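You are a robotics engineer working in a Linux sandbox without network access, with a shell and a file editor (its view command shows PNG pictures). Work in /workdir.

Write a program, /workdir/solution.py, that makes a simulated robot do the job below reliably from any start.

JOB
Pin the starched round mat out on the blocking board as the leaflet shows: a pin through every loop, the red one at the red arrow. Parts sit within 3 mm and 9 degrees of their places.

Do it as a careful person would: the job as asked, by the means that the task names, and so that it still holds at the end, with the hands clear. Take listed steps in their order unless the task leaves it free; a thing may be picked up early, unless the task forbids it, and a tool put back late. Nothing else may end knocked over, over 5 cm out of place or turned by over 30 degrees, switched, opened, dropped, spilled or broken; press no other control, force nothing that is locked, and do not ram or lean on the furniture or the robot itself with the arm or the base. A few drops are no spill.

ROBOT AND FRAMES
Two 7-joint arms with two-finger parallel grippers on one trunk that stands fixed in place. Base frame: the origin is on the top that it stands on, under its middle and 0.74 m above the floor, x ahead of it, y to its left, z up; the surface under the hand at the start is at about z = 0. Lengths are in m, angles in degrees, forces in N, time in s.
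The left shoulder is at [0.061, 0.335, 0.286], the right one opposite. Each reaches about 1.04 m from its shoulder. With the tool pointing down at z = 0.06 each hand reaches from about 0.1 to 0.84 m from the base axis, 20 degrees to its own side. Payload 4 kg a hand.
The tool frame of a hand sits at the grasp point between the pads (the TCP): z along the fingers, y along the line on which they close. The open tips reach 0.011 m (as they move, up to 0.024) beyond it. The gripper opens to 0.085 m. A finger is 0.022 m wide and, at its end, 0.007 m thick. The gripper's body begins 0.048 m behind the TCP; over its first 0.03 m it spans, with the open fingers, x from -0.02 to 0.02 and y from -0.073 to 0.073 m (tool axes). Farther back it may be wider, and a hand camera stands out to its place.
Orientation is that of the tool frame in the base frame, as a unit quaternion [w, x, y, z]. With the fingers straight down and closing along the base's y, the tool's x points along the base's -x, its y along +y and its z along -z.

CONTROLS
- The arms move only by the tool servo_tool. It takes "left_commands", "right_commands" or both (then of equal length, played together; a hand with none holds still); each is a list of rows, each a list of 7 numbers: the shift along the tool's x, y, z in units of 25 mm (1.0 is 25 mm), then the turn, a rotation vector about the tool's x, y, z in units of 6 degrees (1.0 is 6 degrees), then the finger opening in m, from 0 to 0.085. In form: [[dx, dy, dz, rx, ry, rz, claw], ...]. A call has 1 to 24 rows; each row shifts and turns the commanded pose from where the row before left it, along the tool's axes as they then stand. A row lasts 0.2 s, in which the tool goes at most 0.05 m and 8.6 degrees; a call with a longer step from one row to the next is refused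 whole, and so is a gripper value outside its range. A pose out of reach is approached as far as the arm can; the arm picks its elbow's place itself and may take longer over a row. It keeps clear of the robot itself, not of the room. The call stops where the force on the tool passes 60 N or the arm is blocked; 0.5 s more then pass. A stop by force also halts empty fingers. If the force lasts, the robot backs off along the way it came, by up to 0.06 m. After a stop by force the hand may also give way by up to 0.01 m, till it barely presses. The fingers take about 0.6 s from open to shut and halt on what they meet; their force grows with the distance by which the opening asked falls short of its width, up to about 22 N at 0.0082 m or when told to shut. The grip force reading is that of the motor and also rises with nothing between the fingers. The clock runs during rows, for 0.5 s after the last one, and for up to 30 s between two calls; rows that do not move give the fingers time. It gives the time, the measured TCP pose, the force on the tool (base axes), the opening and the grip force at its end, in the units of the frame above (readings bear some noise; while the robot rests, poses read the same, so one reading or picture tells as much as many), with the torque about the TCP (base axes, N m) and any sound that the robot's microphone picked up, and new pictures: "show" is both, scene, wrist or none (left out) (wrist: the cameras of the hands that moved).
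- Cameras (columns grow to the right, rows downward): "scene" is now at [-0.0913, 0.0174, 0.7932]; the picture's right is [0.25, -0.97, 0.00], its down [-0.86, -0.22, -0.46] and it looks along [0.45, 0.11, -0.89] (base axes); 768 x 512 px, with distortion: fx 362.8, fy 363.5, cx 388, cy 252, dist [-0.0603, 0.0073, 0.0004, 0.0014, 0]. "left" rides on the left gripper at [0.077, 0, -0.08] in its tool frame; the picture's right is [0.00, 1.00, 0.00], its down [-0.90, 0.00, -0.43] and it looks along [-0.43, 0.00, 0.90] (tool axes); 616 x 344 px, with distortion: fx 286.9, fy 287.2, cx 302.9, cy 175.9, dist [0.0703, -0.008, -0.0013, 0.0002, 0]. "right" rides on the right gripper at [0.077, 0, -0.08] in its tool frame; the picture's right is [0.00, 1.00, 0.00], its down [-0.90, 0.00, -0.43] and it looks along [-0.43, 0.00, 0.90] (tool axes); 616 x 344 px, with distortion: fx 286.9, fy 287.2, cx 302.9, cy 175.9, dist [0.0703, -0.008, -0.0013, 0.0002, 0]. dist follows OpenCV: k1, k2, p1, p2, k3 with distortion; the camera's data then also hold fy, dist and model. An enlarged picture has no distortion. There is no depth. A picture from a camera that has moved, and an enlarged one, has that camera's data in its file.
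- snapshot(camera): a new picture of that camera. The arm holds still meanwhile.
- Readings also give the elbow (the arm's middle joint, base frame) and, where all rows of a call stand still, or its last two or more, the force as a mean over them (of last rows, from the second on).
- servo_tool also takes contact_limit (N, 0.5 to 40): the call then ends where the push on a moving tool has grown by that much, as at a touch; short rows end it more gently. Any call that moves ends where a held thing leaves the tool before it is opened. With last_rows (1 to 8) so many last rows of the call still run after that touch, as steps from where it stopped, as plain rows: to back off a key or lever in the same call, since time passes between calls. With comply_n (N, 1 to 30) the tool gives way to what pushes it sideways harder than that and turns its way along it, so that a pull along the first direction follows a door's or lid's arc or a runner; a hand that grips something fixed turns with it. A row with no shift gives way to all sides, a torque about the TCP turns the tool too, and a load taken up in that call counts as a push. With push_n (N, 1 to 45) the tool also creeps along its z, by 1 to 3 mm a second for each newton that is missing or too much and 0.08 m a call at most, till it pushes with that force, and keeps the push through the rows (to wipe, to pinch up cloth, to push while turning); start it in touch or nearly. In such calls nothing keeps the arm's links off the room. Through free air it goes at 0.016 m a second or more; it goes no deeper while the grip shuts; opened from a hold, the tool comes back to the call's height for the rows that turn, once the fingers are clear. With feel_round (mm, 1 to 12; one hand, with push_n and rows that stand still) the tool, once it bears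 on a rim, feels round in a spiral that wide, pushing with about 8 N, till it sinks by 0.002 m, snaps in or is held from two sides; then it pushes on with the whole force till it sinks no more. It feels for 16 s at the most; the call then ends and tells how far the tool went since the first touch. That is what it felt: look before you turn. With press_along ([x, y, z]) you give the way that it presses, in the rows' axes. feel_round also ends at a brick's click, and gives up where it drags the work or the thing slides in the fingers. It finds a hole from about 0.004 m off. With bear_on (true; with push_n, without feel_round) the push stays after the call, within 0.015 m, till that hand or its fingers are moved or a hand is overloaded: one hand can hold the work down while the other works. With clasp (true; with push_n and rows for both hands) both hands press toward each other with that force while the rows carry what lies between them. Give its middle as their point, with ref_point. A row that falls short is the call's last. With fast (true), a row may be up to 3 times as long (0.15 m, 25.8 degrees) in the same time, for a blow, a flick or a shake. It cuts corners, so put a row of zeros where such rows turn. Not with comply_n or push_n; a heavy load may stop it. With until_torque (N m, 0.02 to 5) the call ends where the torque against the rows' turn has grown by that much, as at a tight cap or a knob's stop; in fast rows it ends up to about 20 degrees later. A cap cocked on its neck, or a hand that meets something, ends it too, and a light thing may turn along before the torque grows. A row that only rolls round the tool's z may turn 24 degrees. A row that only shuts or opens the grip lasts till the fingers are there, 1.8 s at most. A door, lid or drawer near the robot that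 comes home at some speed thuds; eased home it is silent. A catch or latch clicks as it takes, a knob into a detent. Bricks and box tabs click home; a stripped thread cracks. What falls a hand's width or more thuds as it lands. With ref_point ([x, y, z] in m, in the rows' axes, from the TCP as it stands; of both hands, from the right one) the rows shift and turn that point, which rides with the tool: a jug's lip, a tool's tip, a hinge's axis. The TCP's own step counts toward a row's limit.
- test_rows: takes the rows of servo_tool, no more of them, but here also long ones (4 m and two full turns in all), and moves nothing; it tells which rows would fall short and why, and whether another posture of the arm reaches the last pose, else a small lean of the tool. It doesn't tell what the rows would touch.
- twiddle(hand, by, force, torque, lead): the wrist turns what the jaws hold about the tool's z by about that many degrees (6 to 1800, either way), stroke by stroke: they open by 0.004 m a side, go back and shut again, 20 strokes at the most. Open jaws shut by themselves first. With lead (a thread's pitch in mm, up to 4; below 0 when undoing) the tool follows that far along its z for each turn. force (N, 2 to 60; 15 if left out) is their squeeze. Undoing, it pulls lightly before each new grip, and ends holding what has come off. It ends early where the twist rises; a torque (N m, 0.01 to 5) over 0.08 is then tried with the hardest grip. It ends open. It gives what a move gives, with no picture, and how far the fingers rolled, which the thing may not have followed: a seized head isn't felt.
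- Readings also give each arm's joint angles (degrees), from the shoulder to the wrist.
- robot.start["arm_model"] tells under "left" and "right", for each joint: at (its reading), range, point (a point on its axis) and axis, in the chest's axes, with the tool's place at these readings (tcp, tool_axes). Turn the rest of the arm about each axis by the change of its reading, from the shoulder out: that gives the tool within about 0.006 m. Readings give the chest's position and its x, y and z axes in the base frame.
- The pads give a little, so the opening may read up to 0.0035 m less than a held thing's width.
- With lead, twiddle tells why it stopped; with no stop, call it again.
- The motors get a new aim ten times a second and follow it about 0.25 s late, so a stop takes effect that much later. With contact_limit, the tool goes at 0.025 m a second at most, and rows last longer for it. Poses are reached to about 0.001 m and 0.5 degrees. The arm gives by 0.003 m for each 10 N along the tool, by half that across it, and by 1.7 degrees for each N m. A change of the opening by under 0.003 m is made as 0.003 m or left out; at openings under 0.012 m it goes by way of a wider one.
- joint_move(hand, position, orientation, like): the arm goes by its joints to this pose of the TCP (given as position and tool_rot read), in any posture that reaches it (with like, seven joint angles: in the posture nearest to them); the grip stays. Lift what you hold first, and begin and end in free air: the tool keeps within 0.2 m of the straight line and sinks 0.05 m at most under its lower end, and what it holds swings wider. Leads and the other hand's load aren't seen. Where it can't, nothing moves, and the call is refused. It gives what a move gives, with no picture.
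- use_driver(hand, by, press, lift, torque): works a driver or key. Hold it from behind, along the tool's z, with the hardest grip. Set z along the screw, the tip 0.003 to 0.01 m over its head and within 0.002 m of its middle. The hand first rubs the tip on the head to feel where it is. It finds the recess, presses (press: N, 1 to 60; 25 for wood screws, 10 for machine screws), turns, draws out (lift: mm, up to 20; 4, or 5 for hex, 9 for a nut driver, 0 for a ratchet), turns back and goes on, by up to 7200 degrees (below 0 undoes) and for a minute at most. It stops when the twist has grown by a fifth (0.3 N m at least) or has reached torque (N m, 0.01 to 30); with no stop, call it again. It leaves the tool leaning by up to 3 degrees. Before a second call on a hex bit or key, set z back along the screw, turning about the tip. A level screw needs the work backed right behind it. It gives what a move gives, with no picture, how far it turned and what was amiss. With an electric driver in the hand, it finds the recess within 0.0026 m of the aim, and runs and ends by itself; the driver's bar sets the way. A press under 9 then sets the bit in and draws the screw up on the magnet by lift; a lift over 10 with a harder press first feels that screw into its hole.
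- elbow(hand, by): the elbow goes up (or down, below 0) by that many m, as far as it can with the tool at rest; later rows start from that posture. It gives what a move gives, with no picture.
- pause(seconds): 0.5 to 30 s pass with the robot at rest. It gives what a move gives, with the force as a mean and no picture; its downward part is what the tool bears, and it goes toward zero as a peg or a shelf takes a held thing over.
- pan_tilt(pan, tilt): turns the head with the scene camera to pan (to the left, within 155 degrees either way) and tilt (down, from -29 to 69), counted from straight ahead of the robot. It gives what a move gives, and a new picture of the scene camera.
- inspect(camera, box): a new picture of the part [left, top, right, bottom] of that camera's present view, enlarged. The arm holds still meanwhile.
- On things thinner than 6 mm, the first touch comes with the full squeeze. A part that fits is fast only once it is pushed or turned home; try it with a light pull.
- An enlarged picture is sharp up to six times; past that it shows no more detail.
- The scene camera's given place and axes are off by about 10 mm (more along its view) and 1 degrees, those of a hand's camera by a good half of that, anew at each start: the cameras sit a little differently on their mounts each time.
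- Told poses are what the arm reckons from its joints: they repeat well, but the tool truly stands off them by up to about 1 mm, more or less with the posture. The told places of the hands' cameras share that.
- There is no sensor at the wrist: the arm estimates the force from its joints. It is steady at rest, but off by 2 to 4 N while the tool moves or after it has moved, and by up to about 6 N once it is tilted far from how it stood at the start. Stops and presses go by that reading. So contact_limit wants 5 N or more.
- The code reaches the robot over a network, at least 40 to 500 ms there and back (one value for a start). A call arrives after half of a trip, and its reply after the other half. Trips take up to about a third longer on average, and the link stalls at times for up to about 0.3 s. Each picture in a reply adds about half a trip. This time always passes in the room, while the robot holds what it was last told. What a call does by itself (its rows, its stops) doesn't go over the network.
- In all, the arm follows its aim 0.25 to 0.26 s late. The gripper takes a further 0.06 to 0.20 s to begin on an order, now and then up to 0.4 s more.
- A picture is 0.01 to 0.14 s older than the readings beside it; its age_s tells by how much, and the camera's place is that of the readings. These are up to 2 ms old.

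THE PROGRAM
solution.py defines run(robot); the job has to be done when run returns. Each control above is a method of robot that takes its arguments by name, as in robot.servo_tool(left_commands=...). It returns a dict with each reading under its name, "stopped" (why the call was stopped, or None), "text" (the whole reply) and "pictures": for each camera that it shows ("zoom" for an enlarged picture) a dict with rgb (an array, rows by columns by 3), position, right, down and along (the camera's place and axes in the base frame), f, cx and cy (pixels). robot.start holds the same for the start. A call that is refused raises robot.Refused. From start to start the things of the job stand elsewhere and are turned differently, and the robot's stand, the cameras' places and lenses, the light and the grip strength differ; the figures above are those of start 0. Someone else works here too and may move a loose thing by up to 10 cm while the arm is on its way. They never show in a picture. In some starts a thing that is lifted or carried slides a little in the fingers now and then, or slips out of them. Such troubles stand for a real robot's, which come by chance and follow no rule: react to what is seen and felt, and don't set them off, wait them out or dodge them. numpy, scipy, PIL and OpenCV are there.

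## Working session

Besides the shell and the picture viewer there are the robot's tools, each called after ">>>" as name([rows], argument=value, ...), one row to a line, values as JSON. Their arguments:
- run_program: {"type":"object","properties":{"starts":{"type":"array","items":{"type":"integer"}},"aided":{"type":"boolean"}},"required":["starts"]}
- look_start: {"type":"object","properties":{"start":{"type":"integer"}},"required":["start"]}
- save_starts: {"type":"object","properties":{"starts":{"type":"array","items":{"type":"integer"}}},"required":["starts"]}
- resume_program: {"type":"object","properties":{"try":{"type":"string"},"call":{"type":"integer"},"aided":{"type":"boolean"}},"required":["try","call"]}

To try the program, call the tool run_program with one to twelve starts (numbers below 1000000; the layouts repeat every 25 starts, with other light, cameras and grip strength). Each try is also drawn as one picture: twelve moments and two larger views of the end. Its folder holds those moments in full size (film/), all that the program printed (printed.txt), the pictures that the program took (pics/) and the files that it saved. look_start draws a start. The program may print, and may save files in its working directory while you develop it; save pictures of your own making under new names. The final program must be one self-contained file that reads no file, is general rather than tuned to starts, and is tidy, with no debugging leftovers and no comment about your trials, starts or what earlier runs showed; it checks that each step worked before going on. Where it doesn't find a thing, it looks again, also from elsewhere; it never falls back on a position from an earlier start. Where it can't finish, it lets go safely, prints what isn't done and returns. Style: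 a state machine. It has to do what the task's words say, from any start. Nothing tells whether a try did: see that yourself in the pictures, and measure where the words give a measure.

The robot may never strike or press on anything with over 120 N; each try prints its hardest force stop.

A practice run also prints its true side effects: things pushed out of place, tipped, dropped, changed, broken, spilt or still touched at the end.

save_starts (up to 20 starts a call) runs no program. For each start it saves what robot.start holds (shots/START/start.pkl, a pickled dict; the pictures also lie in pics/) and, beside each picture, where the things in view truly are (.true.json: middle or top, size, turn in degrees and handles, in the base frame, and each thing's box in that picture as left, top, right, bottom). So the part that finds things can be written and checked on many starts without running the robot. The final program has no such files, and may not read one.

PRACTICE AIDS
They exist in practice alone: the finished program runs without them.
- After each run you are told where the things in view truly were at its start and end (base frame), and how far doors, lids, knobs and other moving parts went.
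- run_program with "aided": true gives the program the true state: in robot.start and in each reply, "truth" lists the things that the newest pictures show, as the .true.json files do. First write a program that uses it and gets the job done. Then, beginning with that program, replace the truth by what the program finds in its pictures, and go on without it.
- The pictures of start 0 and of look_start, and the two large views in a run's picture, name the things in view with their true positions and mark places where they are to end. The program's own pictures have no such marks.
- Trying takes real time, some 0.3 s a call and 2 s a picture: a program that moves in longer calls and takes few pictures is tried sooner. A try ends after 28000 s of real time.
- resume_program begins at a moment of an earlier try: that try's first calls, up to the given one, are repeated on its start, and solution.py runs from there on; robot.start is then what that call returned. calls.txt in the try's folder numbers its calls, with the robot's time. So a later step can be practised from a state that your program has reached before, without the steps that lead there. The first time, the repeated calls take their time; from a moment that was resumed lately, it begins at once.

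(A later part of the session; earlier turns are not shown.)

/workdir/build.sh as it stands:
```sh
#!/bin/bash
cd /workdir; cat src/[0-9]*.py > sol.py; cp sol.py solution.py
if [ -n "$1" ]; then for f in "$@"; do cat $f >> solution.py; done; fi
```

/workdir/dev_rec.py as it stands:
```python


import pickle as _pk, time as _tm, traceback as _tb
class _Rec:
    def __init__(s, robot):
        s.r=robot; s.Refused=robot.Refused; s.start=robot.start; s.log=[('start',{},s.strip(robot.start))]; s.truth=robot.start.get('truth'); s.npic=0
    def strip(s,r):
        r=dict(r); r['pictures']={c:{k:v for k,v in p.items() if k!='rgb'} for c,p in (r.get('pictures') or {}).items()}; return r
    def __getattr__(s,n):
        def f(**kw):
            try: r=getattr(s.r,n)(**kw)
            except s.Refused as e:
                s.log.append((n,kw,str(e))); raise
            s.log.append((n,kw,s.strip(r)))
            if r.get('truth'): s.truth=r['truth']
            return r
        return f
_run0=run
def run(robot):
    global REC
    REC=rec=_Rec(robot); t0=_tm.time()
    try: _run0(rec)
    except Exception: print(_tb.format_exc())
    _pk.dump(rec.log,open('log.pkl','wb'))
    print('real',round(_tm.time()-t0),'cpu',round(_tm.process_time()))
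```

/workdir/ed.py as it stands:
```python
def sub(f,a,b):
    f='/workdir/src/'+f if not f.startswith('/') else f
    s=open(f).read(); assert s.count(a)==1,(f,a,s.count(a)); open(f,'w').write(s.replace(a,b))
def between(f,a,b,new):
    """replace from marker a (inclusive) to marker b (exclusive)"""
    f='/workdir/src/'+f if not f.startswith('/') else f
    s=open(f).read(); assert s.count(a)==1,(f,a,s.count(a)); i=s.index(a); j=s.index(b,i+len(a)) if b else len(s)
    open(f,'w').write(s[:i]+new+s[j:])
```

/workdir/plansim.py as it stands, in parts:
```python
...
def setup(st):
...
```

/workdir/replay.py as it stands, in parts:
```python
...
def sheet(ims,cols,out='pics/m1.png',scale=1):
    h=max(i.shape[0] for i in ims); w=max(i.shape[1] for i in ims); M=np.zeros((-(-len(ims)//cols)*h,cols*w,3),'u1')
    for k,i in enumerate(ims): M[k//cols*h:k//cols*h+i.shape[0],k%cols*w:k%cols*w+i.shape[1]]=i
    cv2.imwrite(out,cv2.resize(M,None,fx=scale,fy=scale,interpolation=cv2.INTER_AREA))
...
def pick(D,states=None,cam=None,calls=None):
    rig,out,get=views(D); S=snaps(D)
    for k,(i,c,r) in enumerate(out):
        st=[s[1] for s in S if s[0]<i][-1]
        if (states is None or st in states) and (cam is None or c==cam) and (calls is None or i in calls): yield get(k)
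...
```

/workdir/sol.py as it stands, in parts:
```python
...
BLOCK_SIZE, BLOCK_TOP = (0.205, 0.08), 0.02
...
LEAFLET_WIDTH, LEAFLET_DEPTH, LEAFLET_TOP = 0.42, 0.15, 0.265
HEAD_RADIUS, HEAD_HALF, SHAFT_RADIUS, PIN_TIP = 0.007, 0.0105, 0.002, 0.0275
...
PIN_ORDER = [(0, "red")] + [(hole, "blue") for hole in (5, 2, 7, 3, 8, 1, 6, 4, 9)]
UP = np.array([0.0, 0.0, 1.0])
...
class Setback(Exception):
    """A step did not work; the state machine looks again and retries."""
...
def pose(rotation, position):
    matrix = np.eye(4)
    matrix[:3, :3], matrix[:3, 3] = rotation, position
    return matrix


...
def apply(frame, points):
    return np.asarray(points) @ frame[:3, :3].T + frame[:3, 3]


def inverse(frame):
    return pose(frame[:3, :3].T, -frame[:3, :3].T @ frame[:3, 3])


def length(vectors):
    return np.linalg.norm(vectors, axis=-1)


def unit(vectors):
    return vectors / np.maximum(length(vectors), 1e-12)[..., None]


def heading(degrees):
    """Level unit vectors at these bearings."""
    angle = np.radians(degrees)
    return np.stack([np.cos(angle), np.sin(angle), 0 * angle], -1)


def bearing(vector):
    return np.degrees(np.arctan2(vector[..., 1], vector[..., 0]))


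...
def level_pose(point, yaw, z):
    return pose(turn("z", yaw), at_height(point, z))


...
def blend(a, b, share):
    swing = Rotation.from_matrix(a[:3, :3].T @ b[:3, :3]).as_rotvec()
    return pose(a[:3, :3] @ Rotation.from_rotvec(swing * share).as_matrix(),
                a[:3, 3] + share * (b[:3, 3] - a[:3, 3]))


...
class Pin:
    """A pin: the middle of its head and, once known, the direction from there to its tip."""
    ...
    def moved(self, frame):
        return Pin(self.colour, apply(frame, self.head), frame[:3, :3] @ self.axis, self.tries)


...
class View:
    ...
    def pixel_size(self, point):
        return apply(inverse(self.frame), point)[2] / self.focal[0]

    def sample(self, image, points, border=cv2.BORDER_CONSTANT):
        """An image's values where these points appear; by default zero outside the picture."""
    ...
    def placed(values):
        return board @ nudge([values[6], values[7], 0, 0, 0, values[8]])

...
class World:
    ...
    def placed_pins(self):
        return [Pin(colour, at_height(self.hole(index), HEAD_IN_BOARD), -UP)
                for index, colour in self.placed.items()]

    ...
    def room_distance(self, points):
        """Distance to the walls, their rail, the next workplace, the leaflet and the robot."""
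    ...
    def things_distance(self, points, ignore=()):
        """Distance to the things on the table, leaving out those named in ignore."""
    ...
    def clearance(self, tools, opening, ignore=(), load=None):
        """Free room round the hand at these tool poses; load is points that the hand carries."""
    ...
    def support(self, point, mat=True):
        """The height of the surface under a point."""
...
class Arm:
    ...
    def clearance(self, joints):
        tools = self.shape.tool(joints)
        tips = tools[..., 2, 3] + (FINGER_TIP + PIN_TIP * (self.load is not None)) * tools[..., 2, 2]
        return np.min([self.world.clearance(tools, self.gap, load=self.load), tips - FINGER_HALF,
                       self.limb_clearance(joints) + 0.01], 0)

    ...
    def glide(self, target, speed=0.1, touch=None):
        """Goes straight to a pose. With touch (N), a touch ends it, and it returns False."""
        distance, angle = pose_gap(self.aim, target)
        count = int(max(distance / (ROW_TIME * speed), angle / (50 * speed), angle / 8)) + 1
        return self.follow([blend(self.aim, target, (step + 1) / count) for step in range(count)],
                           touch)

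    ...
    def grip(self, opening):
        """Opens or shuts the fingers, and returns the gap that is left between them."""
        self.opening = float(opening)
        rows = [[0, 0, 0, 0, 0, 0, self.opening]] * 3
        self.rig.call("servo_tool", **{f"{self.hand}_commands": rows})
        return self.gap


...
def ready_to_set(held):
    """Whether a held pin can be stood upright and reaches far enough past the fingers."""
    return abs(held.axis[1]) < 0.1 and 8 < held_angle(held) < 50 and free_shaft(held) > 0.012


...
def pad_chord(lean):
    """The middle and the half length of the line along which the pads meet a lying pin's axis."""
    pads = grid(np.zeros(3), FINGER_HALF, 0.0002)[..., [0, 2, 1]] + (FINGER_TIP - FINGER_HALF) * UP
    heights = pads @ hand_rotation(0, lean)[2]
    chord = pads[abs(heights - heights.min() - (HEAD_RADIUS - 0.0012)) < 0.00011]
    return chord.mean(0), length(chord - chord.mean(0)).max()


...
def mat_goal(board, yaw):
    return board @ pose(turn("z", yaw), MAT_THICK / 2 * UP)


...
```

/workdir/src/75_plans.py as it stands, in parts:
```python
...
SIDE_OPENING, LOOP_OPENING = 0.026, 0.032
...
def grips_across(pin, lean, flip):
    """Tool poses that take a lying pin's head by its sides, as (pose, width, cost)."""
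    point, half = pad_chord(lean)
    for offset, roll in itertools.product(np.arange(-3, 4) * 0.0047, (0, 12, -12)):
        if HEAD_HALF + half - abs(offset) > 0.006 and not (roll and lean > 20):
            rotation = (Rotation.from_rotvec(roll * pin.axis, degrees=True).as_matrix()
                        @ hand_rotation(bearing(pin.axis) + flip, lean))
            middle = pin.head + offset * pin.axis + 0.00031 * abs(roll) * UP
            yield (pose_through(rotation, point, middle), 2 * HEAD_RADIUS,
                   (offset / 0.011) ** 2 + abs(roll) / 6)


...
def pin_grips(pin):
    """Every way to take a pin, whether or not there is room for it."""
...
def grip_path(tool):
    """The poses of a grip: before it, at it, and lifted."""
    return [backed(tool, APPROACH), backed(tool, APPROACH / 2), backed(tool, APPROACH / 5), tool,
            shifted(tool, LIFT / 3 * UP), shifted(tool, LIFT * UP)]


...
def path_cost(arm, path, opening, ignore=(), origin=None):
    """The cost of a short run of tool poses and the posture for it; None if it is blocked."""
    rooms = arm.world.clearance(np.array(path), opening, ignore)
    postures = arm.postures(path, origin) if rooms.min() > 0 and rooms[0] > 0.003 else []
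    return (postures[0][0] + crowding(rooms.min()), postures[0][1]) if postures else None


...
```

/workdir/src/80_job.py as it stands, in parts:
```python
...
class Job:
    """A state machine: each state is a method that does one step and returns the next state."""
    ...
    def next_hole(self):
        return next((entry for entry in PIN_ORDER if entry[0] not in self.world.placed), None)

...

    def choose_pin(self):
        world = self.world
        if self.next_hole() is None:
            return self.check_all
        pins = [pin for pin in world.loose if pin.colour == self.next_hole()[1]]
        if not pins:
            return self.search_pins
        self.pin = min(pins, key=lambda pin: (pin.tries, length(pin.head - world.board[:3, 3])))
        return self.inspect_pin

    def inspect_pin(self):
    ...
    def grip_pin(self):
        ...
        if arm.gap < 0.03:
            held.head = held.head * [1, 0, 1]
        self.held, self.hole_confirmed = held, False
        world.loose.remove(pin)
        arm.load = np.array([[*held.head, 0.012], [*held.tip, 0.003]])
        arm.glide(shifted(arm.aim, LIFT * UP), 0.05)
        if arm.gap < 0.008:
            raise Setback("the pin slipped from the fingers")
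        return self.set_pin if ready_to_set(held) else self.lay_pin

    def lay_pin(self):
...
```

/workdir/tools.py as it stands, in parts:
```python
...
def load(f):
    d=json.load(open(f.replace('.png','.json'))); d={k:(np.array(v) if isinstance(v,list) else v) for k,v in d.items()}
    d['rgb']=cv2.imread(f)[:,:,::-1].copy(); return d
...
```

View /workdir/pics/m1.png

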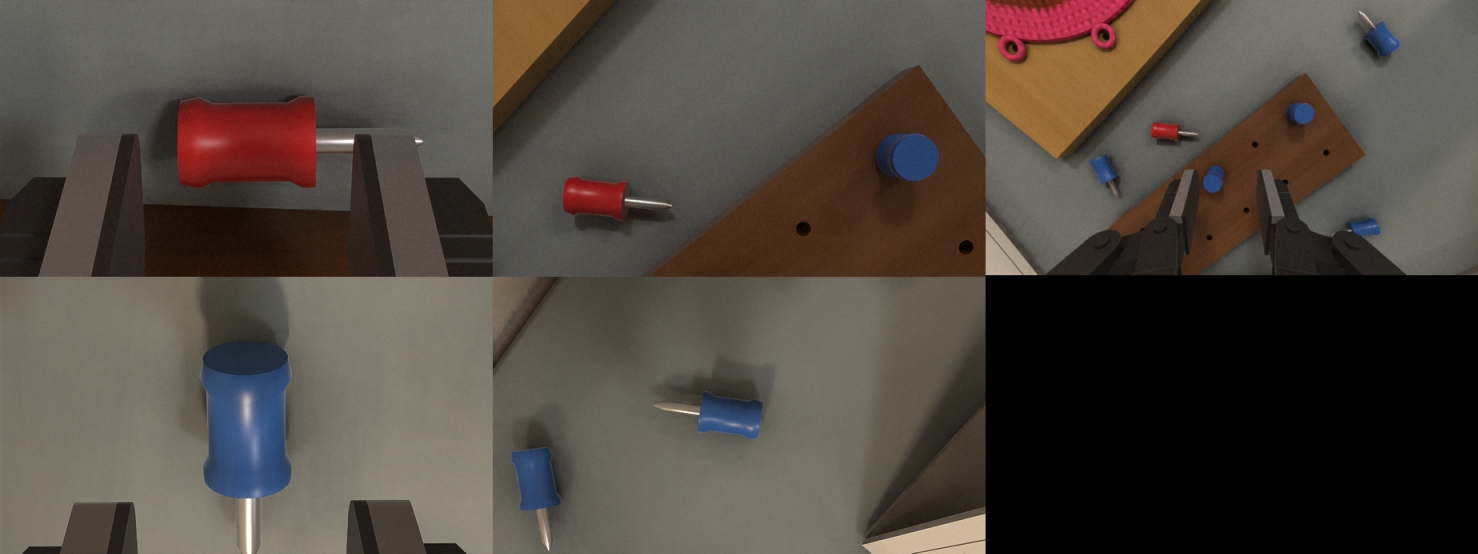

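```bash
cd /workdir && cat > jumps.py <<'EOF'
import pickle,sys,numpy as np,re
for D in sys.argv[1:]:
    L=pickle.load(open(D+'/log.pkl','rb')); S=[(i,n,pickle.loads(b)) for i,n,b in pickle.load(open(D+'/snap.pkl','rb'))]
    T=open(D+'/trace.txt').read().split('\n')
    for k,l in enumerate(T):
        if re.search('no longer|has moved',l):
            prev=next(x for x in T[k::-1] if x.startswith('[')); c=int(prev[1:prev.index(']')])
            s=[x for x in S if x[0]==c][-1]; h=s[2]['pin']['head']
            def near(rng,R):
                o=set()
                for i in rng:
                    r=L[i][2]
                    if not isinstance(r,str) and r['pictures']:
                        o|={(tuple(t['centre']),t['yaw']) for t in r['truth'] if 'blocking pin' in t['name'] and np.linalg.norm(np.array(t['centre'])-h)<R and t['centre'][2]<.025}
                return o
            b=near(range(0,c+1),.12); a=near(range(c+1,c+12),.12)
            print(D[5:],c,l[11:],'head',h.round(3),'was',near(range(0,c+1),.014),'new',a-b)
EOF
python3 jumps.py runs/012_* runs/011_*
```

```text
012_start10 71 the pin is no longer there head [0.393 0.206 0.031] was set() new set()
012_start10 449 the pin is no longer there head [0.473 0.469 0.007] was {((0.465, 0.465, 0.007), 116.0)} new set()
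012_start14 96 the pin is no longer there head [0.315 0.297 0.007] was {((0.307, 0.294, 0.007), 102.0)} new {((0.364, 0.294, 0.007), -126.0)}
012_start2 105 the pin has moved head [ 0.181 -0.029  0.007] was {((0.175, -0.035, 0.007), 130.0)} new {((0.223, -0.072, 0.007), -36.0)}
012_start2 113 the pin is no longer there head [ 0.181 -0.029  0.007] was {((0.175, -0.035, 0.007), 130.0)} new set()
012_start23 308 the pin has moved head [0.38  0.447 0.007] was {((0.385, 0.44, 0.007), -142.0)} new {((0.454, 0.473, 0.007), 51.0), ((0.443, 0.462, 0.007), -129.0)}
012_start23 434 the pin is no longer there head [0.38  0.447 0.007] was {((0.385, 0.44, 0.007), -142.0)} new set()
012_start4 256 the pin is no longer there head [0.254 0.36  0.007] was set() new set()
011_start11 425 the pin has moved head [0.465 0.645 0.007] was {((0.46, 0.651, 0.007), 10.0), ((0.462, 0.651, 0.007), 10.0), ((0.474, 0.645, 0.007), -90.0), ((0.464, 0.651, 0.007), 10.0)} new {((0.54, 0.613, 0.007), -102.0)}
011_start11 434 the pin is no longer there head [0.465 0.645 0.007] was {((0.46, 0.651, 0.007), 10.0), ((0.462, 0.651, 0.007), 10.0), ((0.474, 0.645, 0.007), -90.0), ((0.464, 0.651, 0.007), 10.0)} new set()
011_start6 261 the pin is no longer there head [0.341 0.396 0.031] was {((0.335, 0.396, 0.024), 90.0), ((0.334, 0.396, 0.024), 90.0)} new set()
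011_start7 448 the pin is no longer there head [0.393 0.713 0.007] was {((0.391, 0.705, 0.007), 170.0)} new set()
```

```bash
cd /workdir && cat > gripstats.py <<'EOF'
import pickle,sys,numpy as np,collections
from sol import *
C=collections.Counter()
for D in sys.argv[1:]:
    L=pickle.load(open(D+'/log.pkl','rb')); S=[(i,n,pickle.loads(b)) for i,n,b in pickle.load(open(D+'/snap.pkl','rb'))]
    for (c,n,d),(c2,n2,d2) in zip(S,S[1:]):
        if n!='grip_pin': continue
        for i in range(c+1,c2+1):
            nm,kw,r=L[i]
            if nm=='servo_tool' and kw['left_commands'][0][6]==0 and not any(kw['left_commands'][0][:6]):
                w,x,y,z=r['left_tool_rot']; T=pose(Rotation.from_quat([x,y,z,w]).as_matrix(),r['left_position'])
                p=Pin(**d['pin']); h=p.moved(inverse(T)); ln=round(np.degrees(np.arcsin(T[2,0])))
                if p.axis[2]<-.9: k='upright'
                elif abs(h.axis[1])>.5: k=('rim' if abs(h.head[0])>.012 else 'ends',ln)
                elif abs(T[2,1])>.1: k=('roll',ln)
                elif ready_to_set(h): k='set'
                else: k=('across',round((h.head-pad_chord(ln)[0])@h.axis/.0047))
                C[str(k),round(r['left_finger_gap']*500)*2]+=1
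for k in sorted(C): print(*k,'x',C[k],end=' | ')
EOF
python3 gripstats.py runs/012_* runs/011_*
```

```text
('across', -1) 14 x 11 | ('across', -2) 14 x 4 | ('across', -3) 14 x 1 | ('across', 0) 14 x 46 | ('across', 1) 14 x 4 | ('across', 2) 14 x 4 | ('ends', -15) 38 x 2 | ('ends', -30) 22 x 1 | ('ends', -30) 38 x 1 | ('ends', 0) 38 x 7 | ('ends', 15) 22 x 2 | ('ends', 30) 22 x 1 | ('ends', 42) 20 x 1 | ('ends', 42) 38 x 3 | ('ends', 55) 38 x 3 | ('rim', 0) 0 x 1 | ('rim', 0) 20 x 3 | ('roll', -15) 14 x 1 | ('roll', -30) 14 x 1 | ('roll', 0) 0 x 1 | ('roll', 0) 14 x 1 | ('roll', 14) 14 x 1 | set 14 x 136 | upright 14 x 54 | 
```

```bash
cd /workdir && export OMP_NUM_THREADS=1 OPENBLAS_NUM_THREADS=1 && python3 - <<'EOF'
from ed import *
sub('75_plans.py','0.00031 * abs(roll)','0.00025 * abs(roll)')
EOF
./build.sh dev_rec.py dev_trace.py; cat > reachmap.py <<'EOF'
from plansim import *
import cv2
def job(st):
    j,r=setup(st); w=j.world; arm=j.arm; arm.grip(SIDE_OPENING); w.loose=[]
    for i,c in PIN_ORDER[:-1]: w.placed[i]=c
    rng=np.random.default_rng(st); out=[]; t0=time.time(); (A,far),(S,side)=w.walls
    while time.time()-t0<float(sys.argv[1]):
        p=A*(far-rng.uniform(0.01,0.72))+S*(side-rng.uniform(0.01,0.85)); p[2]=w.support(p)+HEAD_RADIUS
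        pin=Pin('blue',p,heading(rng.uniform(0,360)),1)
        P=np.array([pin.head-.008*pin.axis,pin.head+.008*pin.axis,pin.tip]); R=np.array([.0069,.0069,.001])
        if (np.minimum(w.things_distance(P),w.room_distance(P)+.005)<R).any() or length((p-arm.shape.shoulder)[:2])<.06: continue
        if min(w.things_distance(p[None]+.0*UP)[0],w.room_distance(p[None])[0]-.06,length((p-arm.shape.shoulder)[:2])-.2)>0.03: continue
        w.loose=[pin]; ok=False
        G=[g for g in pin_grips(pin)]; G.sort(key=lambda g:g.cost)
        for o in {g.opening for g in G}:
            gs=[g for g in G if g.opening==o]; room=w.clearance(np.array([g.tool for g in gs]),o,[pin])
            for g,x in zip(gs,room): g.room=x
        ok=any(path_cost(arm,grip_path(g.tool),g.opening,[pin]) for g in G if g.room>0)
        out.append((pin,ok))
    im=np.full((900,1000,3),255,'u1'); f=lambda p:(int((side-p@S)*1050+30),int((far-p@A)*1050+30))
    def poly(F,a,b): cv2.polylines(im,[np.array([f(apply(F,[x*a/2,y*b/2,0])) for x,y in((1,1),(1,-1),(-1,-1),(-1,1))])],True,(0,0,0))
    poly(w.board,.26,.26); poly(w.block,*BLOCK_SIZE); poly(w.leaflet,0,.42); cv2.circle(im,f(w.stand),84,(0,0,0)); cv2.circle(im,f(arm.shape.shoulder),50,(0,0,0)); cv2.circle(im,f(0*UP),50,(0,0,0))
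    cv2.polylines(im,[np.array([(30,900),(30,30),(1000,30)])],False,(0,0,0))
    for q in w.placed_pins(): cv2.circle(im,f(q.head),7,(255,0,0))
    for pin,ok in out:
        c=(0,170,0) if ok else (0,0,255); cv2.circle(im,f(pin.head),3,c,-1); cv2.line(im,f(pin.head),f(pin.head+(.008 if ok else .02)*pin.axis),c)
    return im,len(out),sum(ok for _,ok in out)
from multiprocessing import Pool
R=Pool(2).map(job,[int(a) for a in sys.argv[2:]]); print([r[1:] for r in R]); cv2.imwrite('pics/m1.png',cv2.resize(np.hstack([r[0] for r in R]),None,fx=.85,fy=.85,interpolation=cv2.INTER_AREA))
EOF
python3 reachmap.py 400 0 24
```

```text
[(3009, 2694), (2903, 2571)]
```

View /workdir/pics/m1.png

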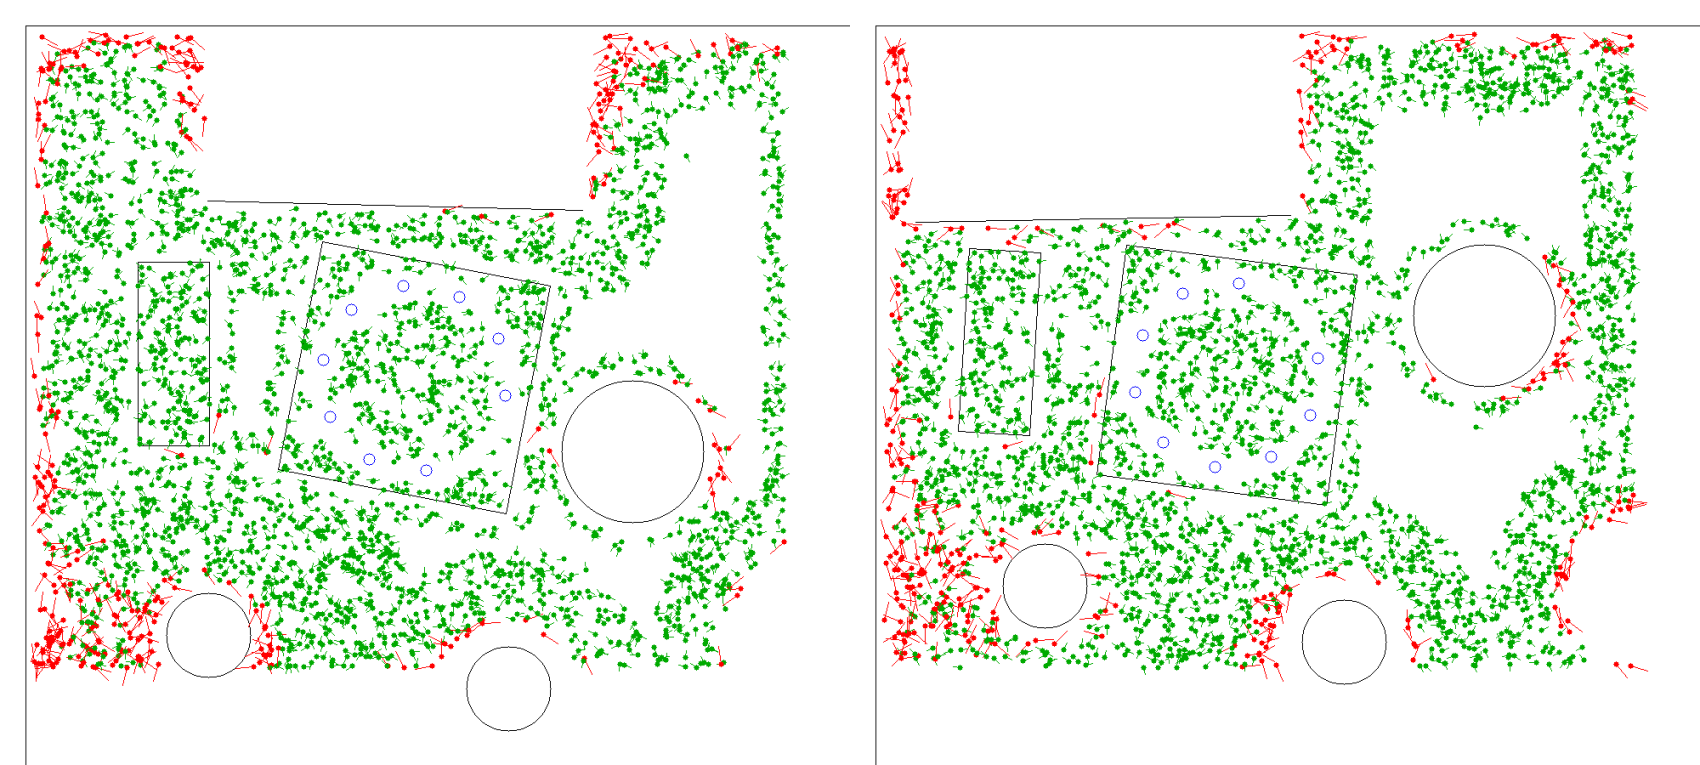

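```bash
cd /workdir && export OMP_NUM_THREADS=1 OPENBLAS_NUM_THREADS=1 && python3 - <<'EOF'
from ed import *
J='80_job.py'
sub(J,'''        self.pin = min(pins, key=lambda pin: (pin.tries, length(pin.head - world.board[:3, 3])))
        return self.inspect_pin
''','''        wanted = min(pins, key=lambda pin: (pin.tries, length(pin.head - world.board[:3, 3])))
        in_the_way = [pin for pin in world.loose
                      if length(pin.head - wanted.head) < 0.06 and pin.tries < wanted.tries - 2]
        self.pin = min(in_the_way, key=lambda pin: length(pin.head - wanted.head), default=wanted)
        return self.inspect_pin
''')
sub(J,'''    def choose_pin(self):
''','''    def choose_pin(self):
        """Picks the next pin, or a neighbour to move aside if that pin has failed repeatedly."""
''')
sub(J,'''        return self.set_pin if ready_to_set(held) else self.lay_pin
''','''        due = held.colour == self.next_hole()[1]
        return self.set_pin if due and ready_to_set(held) else self.lay_pin
''')
EOF
cat > dev_force.py <<'EOF'


_sh,_ls=standing_height,loop_shows
_N={'sh':0,'ls':0,'mat':0}
def standing_height(*a):
    _N['sh']+=1
    return None if _N['sh'] in (1,3) else _sh(*a)
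def loop_shows(*a):
    _N['ls']+=1
    return False if _N['ls'] in (3,4) else _ls(*a)
_lm=Job.lay_mat
def lay_mat(self):
    _N['mat']+=1
    if _N['mat']>1: return _lm(self)
    arm,world=self.arm,self.world; held,yaw,height=self.carry
    f=0.3+0.55*((world.board[0,3]*1e5)%1); print('drop at',round(f,2))
    for fr,sp in ((world.mat,.03),(blend(world.mat,mat_goal(world.board,yaw),f),.06)):
        arm.glide(level_pose(fr[:3,3],bearing(fr[:3,0]),height)@inverse(held),sp)
    arm.grip(0.03); arm.grip(0); raise Setback('forced mat drop')
Job.lay_mat=lay_mat
_ins=Job.insert
def insert(self,*a):
    if len(self.world.placed)==3:
        self.setbacks=1000; raise Setback('forced end')
    return _ins(self,*a)
Job.insert=insert
EOF
./build.sh dev_force.py dev_rec.py dev_trace.py
```

```text
(no output)
```

>>> run_program(starts=[15,16,18,19,22,29], aided=true)

```text
start 15: the program ran to its end; ended at 497 s after 283 calls; force stops 0; side effects: none; picture: runs/013_start15/film.png
truly, at the start (base frame, m): blocking board middle [0.353, 0.119, 0.01], turned -94.0 degrees; starched round mat middle [0.333, -0.126, 0.048], turned -68.0 degrees; red blocking pin middle [0.245, 0.308, 0.007], turned 10.0 degrees; blue blocking pin middle [0.375, 0.396, 0.024], turned 90.0 degrees; blue blocking pin middle [0.375, 0.354, 0.024], turned 90.0 degrees; blue blocking pin middle [0.486, 0.472, 0.007], turned 91.0 degrees; blue blocking pin middle [0.415, 0.356, 0.024], turned 90.0 degrees; blue blocking pin middle [0.542, 0.421, 0.007], turned -160.0 degrees; blue blocking pin middle [0.391, 0.312, 0.007], turned 95.0 degrees; blue blocking pin middle [0.306, 0.473, 0.007], turned -167.0 degrees; blue blocking pin middle [0.321, 0.294, 0.007], turned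 151.0 degrees; blue blocking pin middle [0.394, 0.492, 0.007], turned -24.0 degrees; drying stand middle [0.333, -0.126, 0.023], turned 101.0 degrees; pin block middle [0.375, 0.375, 0.01], turned -90.0 degrees; leaflet middle [0.631, 0.129, 0.133], turned -87.0 degrees
truly, at the end (base frame, m): blocking board middle [0.353, 0.119, 0.01], turned -94.0 degrees; starched round mat middle [0.354, 0.119, 0.022], turned -58.0 degrees; red blocking pin middle [0.457, 0.113, 0.026], turned 131.0 degrees; blue blocking pin middle [0.374, 0.394, 0.024], turned 90.0 degrees; blue blocking pin middle [0.13, 0.049, 0.007], turned -130.0 degrees; blue blocking pin middle [0.486, 0.472, 0.007], turned 91.0 degrees; blue blocking pin middle [0.414, 0.354, 0.024], turned 90.0 degrees; blue blocking pin middle [0.542, 0.421, 0.007], turned -160.0 degrees; blue blocking pin middle [0.392, 0.216, 0.026], turned -153.0 degrees; blue blocking pin middle [0.306, 0.473, 0.007], turned -167.0 degrees; blue blocking pin middle [0.25, 0.125, 0.026], turned -136.0 degrees; blue blocking pin middle [0.394, 0.492, 0.007], turned -24.0 degrees; wooden peg middle [0.345, -0.47, 0.058], turned 90.0 degrees; wooden peg middle [0.395, -0.47, 0.058], turned 90.0 degrees; wooden peg middle [0.345, -0.52, 0.058], turned 90.0 degrees; pin block middle [0.375, 0.375, 0.01], turned -90.0 degrees
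drop at 0.52
lay_mat: forced mat drop
set_pin: forced end
Not done: hole 7 from the arrow has no blue pin; hole 3 from the arrow has no blue pin; hole 8 from the arrow has no blue pin; hole 1 from the arrow has no blue pin; hole 6 from the arrow has no blue pin; hole 4 from the arrow has no blue pin; hole 9 from the arrow has no blue pin; the last check was not made
real 449 cpu 26

start 16: the program ran to its end; ended at 526 s after 310 calls; force stops 0; side effects: none; picture: runs/013_start16/film.png
truly, at the start (base frame, m): blocking board middle [0.374, 0.225, 0.01], turned -91.0 degrees; starched round mat middle [0.377, -0.037, 0.048], turned -98.0 degrees; red blocking pin middle [0.335, 0.454, 0.024], turned 90.0 degrees; blue blocking pin middle [0.375, 0.496, 0.024], turned 90.0 degrees; blue blocking pin middle [0.339, 0.396, 0.007], turned -129.0 degrees; blue blocking pin middle [0.389, 0.545, 0.007], turned 127.0 degrees; blue blocking pin middle [0.415, 0.456, 0.024], turned 90.0 degrees; blue blocking pin middle [0.512, 0.486, 0.007], turned 70.0 degrees; blue blocking pin middle [0.422, 0.391, 0.007], turned 73.0 degrees; blue blocking pin middle [0.24, 0.476, 0.007], turned 176.0 degrees; pin block middle [0.375, 0.475, 0.01], turned -90.0 degrees; leaflet middle [0.626, 0.266, 0.133], turned -92.0 degrees; wooden peg middle [0.395, -0.37, 0.058], turned 90.0 degrees
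truly, at the end (base frame, m): blocking board middle [0.374, 0.225, 0.01], turned -91.0 degrees; starched round mat middle [0.374, 0.226, 0.022], turned -91.0 degrees; red blocking pin middle [0.478, 0.223, 0.026], turned 20.0 degrees; blue blocking pin middle [0.373, 0.495, 0.024], turned 90.0 degrees; blue blocking pin middle [0.271, 0.228, 0.026], turned 15.0 degrees; blue blocking pin middle [0.389, 0.545, 0.007], turned 127.0 degrees; blue blocking pin middle [0.181, 0.02, 0.007], turned -67.0 degrees; blue blocking pin middle [0.512, 0.486, 0.007], turned 70.0 degrees; blue blocking pin middle [0.408, 0.323, 0.026], turned -124.0 degrees; blue blocking pin middle [0.256, 0.599, 0.007], turned 170.0 degrees; blue blocking pin middle [0.142, 0.372, 0.007], turned 9.0 degrees; blue blocking pin middle [0.24, 0.476, 0.007], turned 176.0 degrees; wooden peg middle [0.345, -0.37, 0.058], turned 90.0 degrees; wooden peg middle [0.345, -0.42, 0.058], turned 90.0 degrees; wooden peg middle [0.395, -0.37, 0.058], turned 90.0 degrees; wooden peg middle [0.395, -0.42, 0.058], turned 90.0 degrees
drop at 0.84
lay_mat: forced mat drop
lay_mat: stopped in row 6 (left hand): the held thing left the tool; the commanded pose is now the measured one
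lay_pin: stopped in row 13 (left hand): the held thing left the tool; the commanded pose is now the measured one
set_pin: forced end
Not done: hole 7 from the arrow has no blue pin; hole 3 from the arrow has no blue pin; hole 8 from the arrow has no blue pin; hole 1 from the arrow has no blue pin; hole 6 from the arrow has no blue pin; hole 4 from the arrow has no blue pin; hole 9 from the arrow has no blue pin; the last check was not made
real 500 cpu 33

start 18: the program ran to its end; ended at 492 s after 257 calls; force stops 0; side effects: none; picture: runs/013_start18/film.png
truly, at the start (base frame, m): blocking board middle [0.359, 0.119, 0.01], turned -100.0 degrees; starched round mat middle [0.345, -0.176, 0.048], turned -64.0 degrees; red blocking pin middle [0.335, 0.354, 0.024], turned 90.0 degrees; blue blocking pin middle [0.403, 0.453, 0.007], turned 158.0 degrees; blue blocking pin middle [0.358, 0.304, 0.007], turned -24.0 degrees; blue blocking pin middle [0.494, 0.446, 0.007], turned 83.0 degrees; blue blocking pin middle [0.416, 0.307, 0.007], turned 137.0 degrees; blue blocking pin middle [0.455, 0.396, 0.024], turned 90.0 degrees; blue blocking pin middle [0.455, 0.354, 0.024], turned 90.0 degrees; blue blocking pin middle [0.323, 0.497, 0.007], turned 10.0 degrees; blue blocking pin middle [0.171, 0.307, 0.007], turned 115.0 degrees; blue blocking pin middle [0.335, 0.396, 0.024], turned 90.0 degrees; pin block middle [0.375, 0.375, 0.01], turned -90.0 degrees; leaflet middle [0.641, 0.173, 0.133], turned -88.0 degrees
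truly, at the end (base frame, m): blocking board middle [0.359, 0.119, 0.01], turned -100.0 degrees; starched round mat middle [0.36, 0.119, 0.022], turned -63.0 degrees; red blocking pin middle [0.461, 0.102, 0.026], turned 55.0 degrees; blue blocking pin middle [0.403, 0.453, 0.007], turned 158.0 degrees; blue blocking pin middle [0.256, 0.137, 0.026], turned 160.0 degrees; blue blocking pin middle [0.494, 0.446, 0.007], turned 83.0 degrees; blue blocking pin middle [0.407, 0.211, 0.026], turned -165.0 degrees; blue blocking pin middle [0.454, 0.394, 0.024], turned 90.0 degrees; blue blocking pin middle [0.2, -0.071, 0.007], turned -70.0 degrees; blue blocking pin middle [0.323, 0.497, 0.007], turned 10.0 degrees; blue blocking pin middle [0.171, 0.307, 0.007], turned 115.0 degrees; blue blocking pin middle [0.334, 0.393, 0.024], turned 90.0 degrees; wooden peg middle [0.345, -0.47, 0.058], turned 90.0 degrees; wooden peg middle [0.395, -0.47, 0.058], turned 90.0 degrees; wooden peg middle [0.345, -0.52, 0.058], turned 90.0 degrees; pin block middle [0.375, 0.374, 0.01], turned -90.0 degrees
drop at 0.76
lay_mat: forced mat drop
set_pin: forced end
Not done: hole 7 from the arrow has no blue pin; hole 3 from the arrow has no blue pin; hole 8 from the arrow has no blue pin; hole 1 from the arrow has no blue pin; hole 6 from the arrow has no blue pin; hole 4 from the arrow has no blue pin; hole 9 from the arrow has no blue pin; the last check was not made
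real 441 cpu 23

start 19: the program ran to its end; ended at 463 s after 268 calls; force stops 0; side effects: none; picture: runs/013_start19/film.png
truly, at the start (base frame, m): blocking board middle [0.372, 0.146, 0.01], turned -90.0 degrees; starched round mat middle [0.291, -0.165, 0.048], turned -90.0 degrees; red blocking pin middle [0.335, 0.354, 0.024], turned 90.0 degrees; blue blocking pin middle [0.466, 0.47, 0.007], turned -176.0 degrees; blue blocking pin middle [0.375, 0.354, 0.024], turned 90.0 degrees; blue blocking pin middle [0.389, 0.459, 0.007], turned -122.0 degrees; blue blocking pin middle [0.415, 0.356, 0.024], turned 90.0 degrees; blue blocking pin middle [0.455, 0.396, 0.024], turned 90.0 degrees; blue blocking pin middle [0.435, 0.31, 0.007], turned 38.0 degrees; blue blocking pin middle [0.198, 0.432, 0.007], turned 140.0 degrees; blue blocking pin middle [0.115, 0.268, 0.007], turned 85.0 degrees; blue blocking pin middle [0.335, 0.396, 0.024], turned 90.0 degrees; pin block middle [0.375, 0.375, 0.01], turned -90.0 degrees; leaflet middle [0.636, 0.141, 0.133], turned -92.0 degrees
truly, at the end (base frame, m): blocking board middle [0.372, 0.146, 0.01], turned -90.0 degrees; starched round mat middle [0.372, 0.146, 0.022], turned -90.0 degrees; red blocking pin middle [0.476, 0.145, 0.026], turned 55.0 degrees; blue blocking pin middle [0.466, 0.47, 0.007], turned -176.0 degrees; blue blocking pin middle [0.405, 0.244, 0.026], turned 85.0 degrees; blue blocking pin middle [0.389, 0.459, 0.007], turned -122.0 degrees; blue blocking pin middle [0.153, 0.025, 0.007], turned 71.0 degrees; blue blocking pin middle [0.452, 0.393, 0.024], turned 90.0 degrees; blue blocking pin middle [0.268, 0.146, 0.026], turned -105.0 degrees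; blue blocking pin middle [0.198, 0.432, 0.007], turned 140.0 degrees; blue blocking pin middle [0.115, 0.268, 0.007], turned 85.0 degrees; blue blocking pin middle [0.333, 0.393, 0.024], turned 90.0 degrees; wooden peg middle [0.345, -0.47, 0.058], turned 90.0 degrees; wooden peg middle [0.395, -0.47, 0.058], turned 90.0 degrees; wooden peg middle [0.345, -0.52, 0.058], turned 90.0 degrees; pin block middle [0.373, 0.373, 0.01], turned -90.0 degrees
drop at 0.48
lay_mat: forced mat drop
set_pin: forced end
Not done: hole 7 from the arrow has no blue pin; hole 3 from the arrow has no blue pin; hole 8 from the arrow has no blue pin; hole 1 from the arrow has no blue pin; hole 6 from the arrow has no blue pin; hole 4 from the arrow has no blue pin; hole 9 from the arrow has no blue pin; the last check was not made
real 430 cpu 25

start 22: the program ran to its end; ended at 427 s after 257 calls; force stops 0; side effects: none; picture: runs/013_start22/film.png
truly, at the start (base frame, m): blocking board middle [0.369, 0.115, 0.01], turned -81.0 degrees; starched round mat middle [0.306, -0.107, 0.048], turned -80.0 degrees; red blocking pin middle [0.335, 0.354, 0.024], turned 90.0 degrees; blue blocking pin middle [0.396, 0.474, 0.007], turned 100.0 degrees; blue blocking pin middle [0.375, 0.354, 0.024], turned 90.0 degrees; blue blocking pin middle [0.521, 0.442, 0.007], turned -112.0 degrees; blue blocking pin middle [0.415, 0.356, 0.024], turned 90.0 degrees; blue blocking pin middle [0.458, 0.451, 0.007], turned 111.0 degrees; blue blocking pin middle [0.525, 0.378, 0.007], turned -33.0 degrees; blue blocking pin middle [0.2, 0.315, 0.007], turned 174.0 degrees; blue blocking pin middle [0.283, 0.303, 0.007], turned -94.0 degrees; blue blocking pin middle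 [0.309, 0.459, 0.007], turned 14.0 degrees; pin block middle [0.375, 0.375, 0.01], turned -90.0 degrees; leaflet middle [0.646, 0.133, 0.133], turned -90.0 degrees
truly, at the end (base frame, m): blocking board middle [0.369, 0.115, 0.01], turned -81.0 degrees; starched round mat middle [0.368, 0.116, 0.022], turned -81.0 degrees; red blocking pin middle [0.471, 0.131, 0.026], turned 65.0 degrees; blue blocking pin middle [0.396, 0.474, 0.007], turned 100.0 degrees; blue blocking pin middle [0.385, 0.218, 0.026], turned 75.0 degrees; blue blocking pin middle [0.521, 0.442, 0.007], turned -112.0 degrees; blue blocking pin middle [0.453, -0.15, 0.007], turned -9.0 degrees; blue blocking pin middle [0.458, 0.451, 0.007], turned 111.0 degrees; blue blocking pin middle [0.525, 0.378, 0.007], turned -33.0 degrees; blue blocking pin middle [0.2, 0.315, 0.007], turned 174.0 degrees; blue blocking pin middle [0.265, 0.099, 0.026], turned 134.0 degrees; blue blocking pin middle [0.309, 0.459, 0.007], turned 14.0 degrees; wooden peg middle [0.345, -0.47, 0.058], turned 90.0 degrees; wooden peg middle [0.395, -0.47, 0.058], turned 90.0 degrees; wooden peg middle [0.345, -0.52, 0.058], turned 90.0 degrees; pin block middle [0.374, 0.373, 0.01], turned -90.0 degrees
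drop at 0.35
lay_mat: forced mat drop
set_pin: forced end
Not done: hole 7 from the arrow has no blue pin; hole 3 from the arrow has no blue pin; hole 8 from the arrow has no blue pin; hole 1 from the arrow has no blue pin; hole 6 from the arrow has no blue pin; hole 4 from the arrow has no blue pin; hole 9 from the arrow has no blue pin; the last check was not made
real 386 cpu 25

start 29: the program ran to its end; ended at 488 s after 295 calls; force stops 0; side effects: none; picture: runs/013_start29/film.png
truly, at the start (base frame, m): blocking board middle [0.381, 0.142, 0.01], turned -86.0 degrees; starched round mat middle [0.245, -0.131, 0.048], turned -63.0 degrees; red blocking pin middle [0.331, 0.347, 0.024], turned 92.0 degrees; blue blocking pin middle [0.334, 0.492, 0.007], turned 7.0 degrees; blue blocking pin middle [0.371, 0.348, 0.024], turned 92.0 degrees; blue blocking pin middle [0.416, 0.453, 0.007], turned -23.0 degrees; blue blocking pin middle [0.41, 0.351, 0.024], turned 92.0 degrees; blue blocking pin middle [0.481, 0.484, 0.007], turned 2.0 degrees; blue blocking pin middle [0.48, 0.307, 0.007], turned -71.0 degrees; blue blocking pin middle [0.264, 0.362, 0.022], turned -157.0 degrees; blue blocking pin middle [0.191, 0.179, 0.007], turned -118.0 degrees; blue blocking pin middle [0.329, 0.388, 0.024], turned 92.0 degrees; pin block middle [0.37, 0.369, 0.01], turned -88.0 degrees; leaflet middle [0.649, 0.165, 0.133], turned -90.0 degrees
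truly, at the end (base frame, m): blocking board middle [0.381, 0.142, 0.01], turned -86.0 degrees; starched round mat middle [0.382, 0.142, 0.022], turned -51.0 degrees; red blocking pin middle [0.485, 0.148, 0.026], turned 67.0 degrees; blue blocking pin middle [0.334, 0.492, 0.007], turned 7.0 degrees; blue blocking pin middle [0.49, -0.033, 0.007], turned 111.0 degrees; blue blocking pin middle [0.416, 0.453, 0.007], turned -23.0 degrees; blue blocking pin middle [0.41, 0.35, 0.024], turned 92.0 degrees; blue blocking pin middle [0.481, 0.484, 0.007], turned 2.0 degrees; blue blocking pin middle [0.278, 0.135, 0.026], turned 125.0 degrees; blue blocking pin middle [0.234, 0.36, 0.007], turned -87.0 degrees; blue blocking pin middle [0.407, 0.242, 0.026], turned 177.0 degrees; blue blocking pin middle [0.328, 0.388, 0.024], turned 92.0 degrees; wooden peg middle [0.345, -0.47, 0.058], turned 90.0 degrees; wooden peg middle [0.395, -0.47, 0.058], turned 90.0 degrees; wooden peg middle [0.345, -0.52, 0.058], turned 90.0 degrees; pin block middle [0.37, 0.368, 0.01], turned -87.0 degrees
drop at 0.38
lay_mat: forced mat drop
set_pin: forced end
Not done: hole 7 from the arrow has no blue pin; hole 3 from the arrow has no blue pin; hole 8 from the arrow has no blue pin; hole 1 from the arrow has no blue pin; hole 6 from the arrow has no blue pin; hole 4 from the arrow has no blue pin; hole 9 from the arrow has no blue pin; the last check was not made
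real 456 cpu 29
```

```bash
cd /workdir && cat > forces.py <<'EOF'
import pickle,sys,numpy as np,collections,re
C=collections.Counter(); big=[]; snd=collections.Counter()
for D in sys.argv[1:]:
    L=pickle.load(open(D+'/log.pkl','rb')); S=[(i,n) for i,n,b in pickle.load(open(D+'/snap.pkl','rb'))]
    for i,(n,kw,r) in enumerate(L[1:],1):
        st=[s for c,s in S if c<i][-1]
        if isinstance(r,str): C[st,n,'REFUSED '+r[:40]]+=1; continue
        if r.get('stopped'): C[st,n,re.sub(r'[\d.]+','#',r['stopped'])[:90]]+=1
        for l in r['text'].split('\n'):
            if 'heard' in l: snd[st,l]+=1
        if 'left_wrist_force' in r: big.append((round(np.linalg.norm(r['left_wrist_force']),1),D[5:],i,st))
for k,v in sorted(C.items()): print(v,*k)
print(dict(snd)); print([(float(a),b,c,d) for a,b,c,d in sorted(big)[::-1][:24]])
EOF
python3 forces.py runs/012_* runs/013_*; python3 - <<'EOF'
import pickle,glob
for D in sorted(glob.glob('runs/013_*')):
    L=pickle.load(open(D+'/log.pkl','rb')); o=[]
    for n,k,r in L:
        if isinstance(r,str) or not r['pictures']: continue
        for t in r['truth']:
            if 'mat' in t['name']:
                e=(t['centre'],t['tilt'])
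                if not o or abs(e[0][1]-o[-1][0][1])>0.003 or e[1]!=o[-1][1]: o.append(e)
    print(D,o)
EOF
```

```text
1 grip_pin servo_tool stopped in row # (left hand): the force on the tool changed by as much as was asked; the c
1 grip_pin servo_tool stopped in row # (left hand): the held thing left the tool; the commanded pose is now the 
6 insert servo_tool stopped in row # (left hand): the force on the tool changed by as much as was asked; the c
2 lay_mat servo_tool stopped in row # (left hand): the held thing left the tool; the commanded pose is now the 
4 lay_pin servo_tool stopped in row # (left hand): the held thing left the tool; the commanded pose is now the 
1 set_pin joint_move REFUSED it found no way there; nothing moved
1 set_pin joint_move stopped (left hand): the held thing left the tool; the commanded pose is now the measured 
1 set_pin servo_tool stopped in row # (left hand): the held thing left the tool; the commanded pose is now the 
{('set_pin', 'heard: thud'): 1}
[(6.9, '012_start9', 424, 'inspect_pin'), (6.6, '012_start23', 128, 'grip_pin'), (6.5, '012_start23', 146, 'insert'), (6.4, '012_start23', 419, 'grip_pin'), (6.4, '012_start23', 127, 'grip_pin'), (6.3, '012_start9', 228, 'grip_pin'), (6.3, '012_start8', 97, 'set_pin'), (6.3, '012_start23', 370, 'grip_pin'), (6.3, '012_start23', 148, 'insert'), (6.1, '012_start8', 107, 'check_mat'), (6.1, '012_start23', 418, 'grip_pin'), (6.1, '012_start23', 417, 'grip_pin'), (6.1, '012_start23', 147, 'insert'), (6.0, '012_start8', 218, 'inspect_pin'), (6.0, '012_start23', 367, 'grip_pin'), (5.9, '012_start23', 136, 'set_pin'), (5.9, '012_start12', 168, 'grip_pin'), (5.8, '012_start9', 518, 'insert'), (5.8, '012_start23', 240, 'set_pin'), (5.7, '012_start9', 451, 'lay_pin'), (5.7, '012_start9', 446, 'lay_pin'),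 (5.7, '012_start9', 300, 'set_pin'), (5.7, '012_start23', 280, 'grip_pin'), (5.7, '012_start23', 247, 'set_pin')]
runs/013_start15 [([0.333, -0.126, 0.048], 0), ([0.344, 0.001, 0.037], 8), ([0.353, 0.119, 0.072], 1), ([0.355, 0.118, 0.022], 0)]
runs/013_start16 [([0.377, -0.037, 0.048], 0), ([0.377, 0.183, 0.022], 0), ([0.373, 0.225, 0.072], 0)]
runs/013_start18 [([0.345, -0.176, 0.048], 0), ([0.356, 0.048, 0.022], 0), ([0.359, 0.119, 0.071], 0)]
runs/013_start19 [([0.291, -0.165, 0.048], 0), ([0.332, -0.013, 0.035], 7), ([0.373, 0.148, 0.071], 0)]
runs/013_start22 [([0.306, -0.107, 0.048], 0), ([0.328, -0.031, 0.042], 11), ([0.368, 0.114, 0.071], 0)]
runs/013_start29 [([0.245, -0.131, 0.048], 0), ([0.298, -0.027, 0.038], 8), ([0.382, 0.141, 0.071], 1), ([0.383, 0.14, 0.022], 0)]
```

```bash
cd /workdir && ls runs | tr '\n' ' '; ls runs/001*/pics | head -30; ls pics | head -40
```

```text
003_start0 004_start0 005_start0 006_start0 007_start0 008_start20 008_start4 008_start8 009_start0 009_start20 010_start20 010_start21 011_start1 011_start11 011_start20 011_start3 011_start6 011_start7 012_start10 012_start12 012_start13 012_start14 012_start17 012_start2 012_start23 012_start24 012_start4 012_start5 012_start8 012_start9 013_start15 013_start16 013_start18 013_start19 013_start22 013_start29 m1.png
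m2.pngls: cannot access 'runs/001*/pics': No such file or directory
```

```bash
cd /workdir && python3 - <<'EOF'
from replay import *
from sol import *
ims=[]
for D in ['runs/012_start2','runs/012_start17','runs/012_start8','runs/013_start16']:
    best=None
    for v in pick(D,['locate_mat','search_pins','lay_mat'],'scene'):
        F=v.world.leaflet; s=unit(np.array([LEAFLET_DEPTH,0,LEAFLET_TOP]))
        a,y=np.meshgrid(np.linspace(0.31,-0.005,600),np.linspace(.215,-.215,820),indexing='ij')
        P=apply(F,a[...,None]*s+y[...,None]*np.array([0,1,0]))
        sc=v.sample(v.past_robot,P[::20,::20]).mean()**4/v.pixel_size(F[:3,3])
        if best is None or sc>best[0]: best=(sc,v.sample(v.rgb,P)[:,:,::-1].clip(0,255).astype('u1'))
    ims.append(best[1])
sheet(ims,2)
EOF
```

```text
(no output)
```

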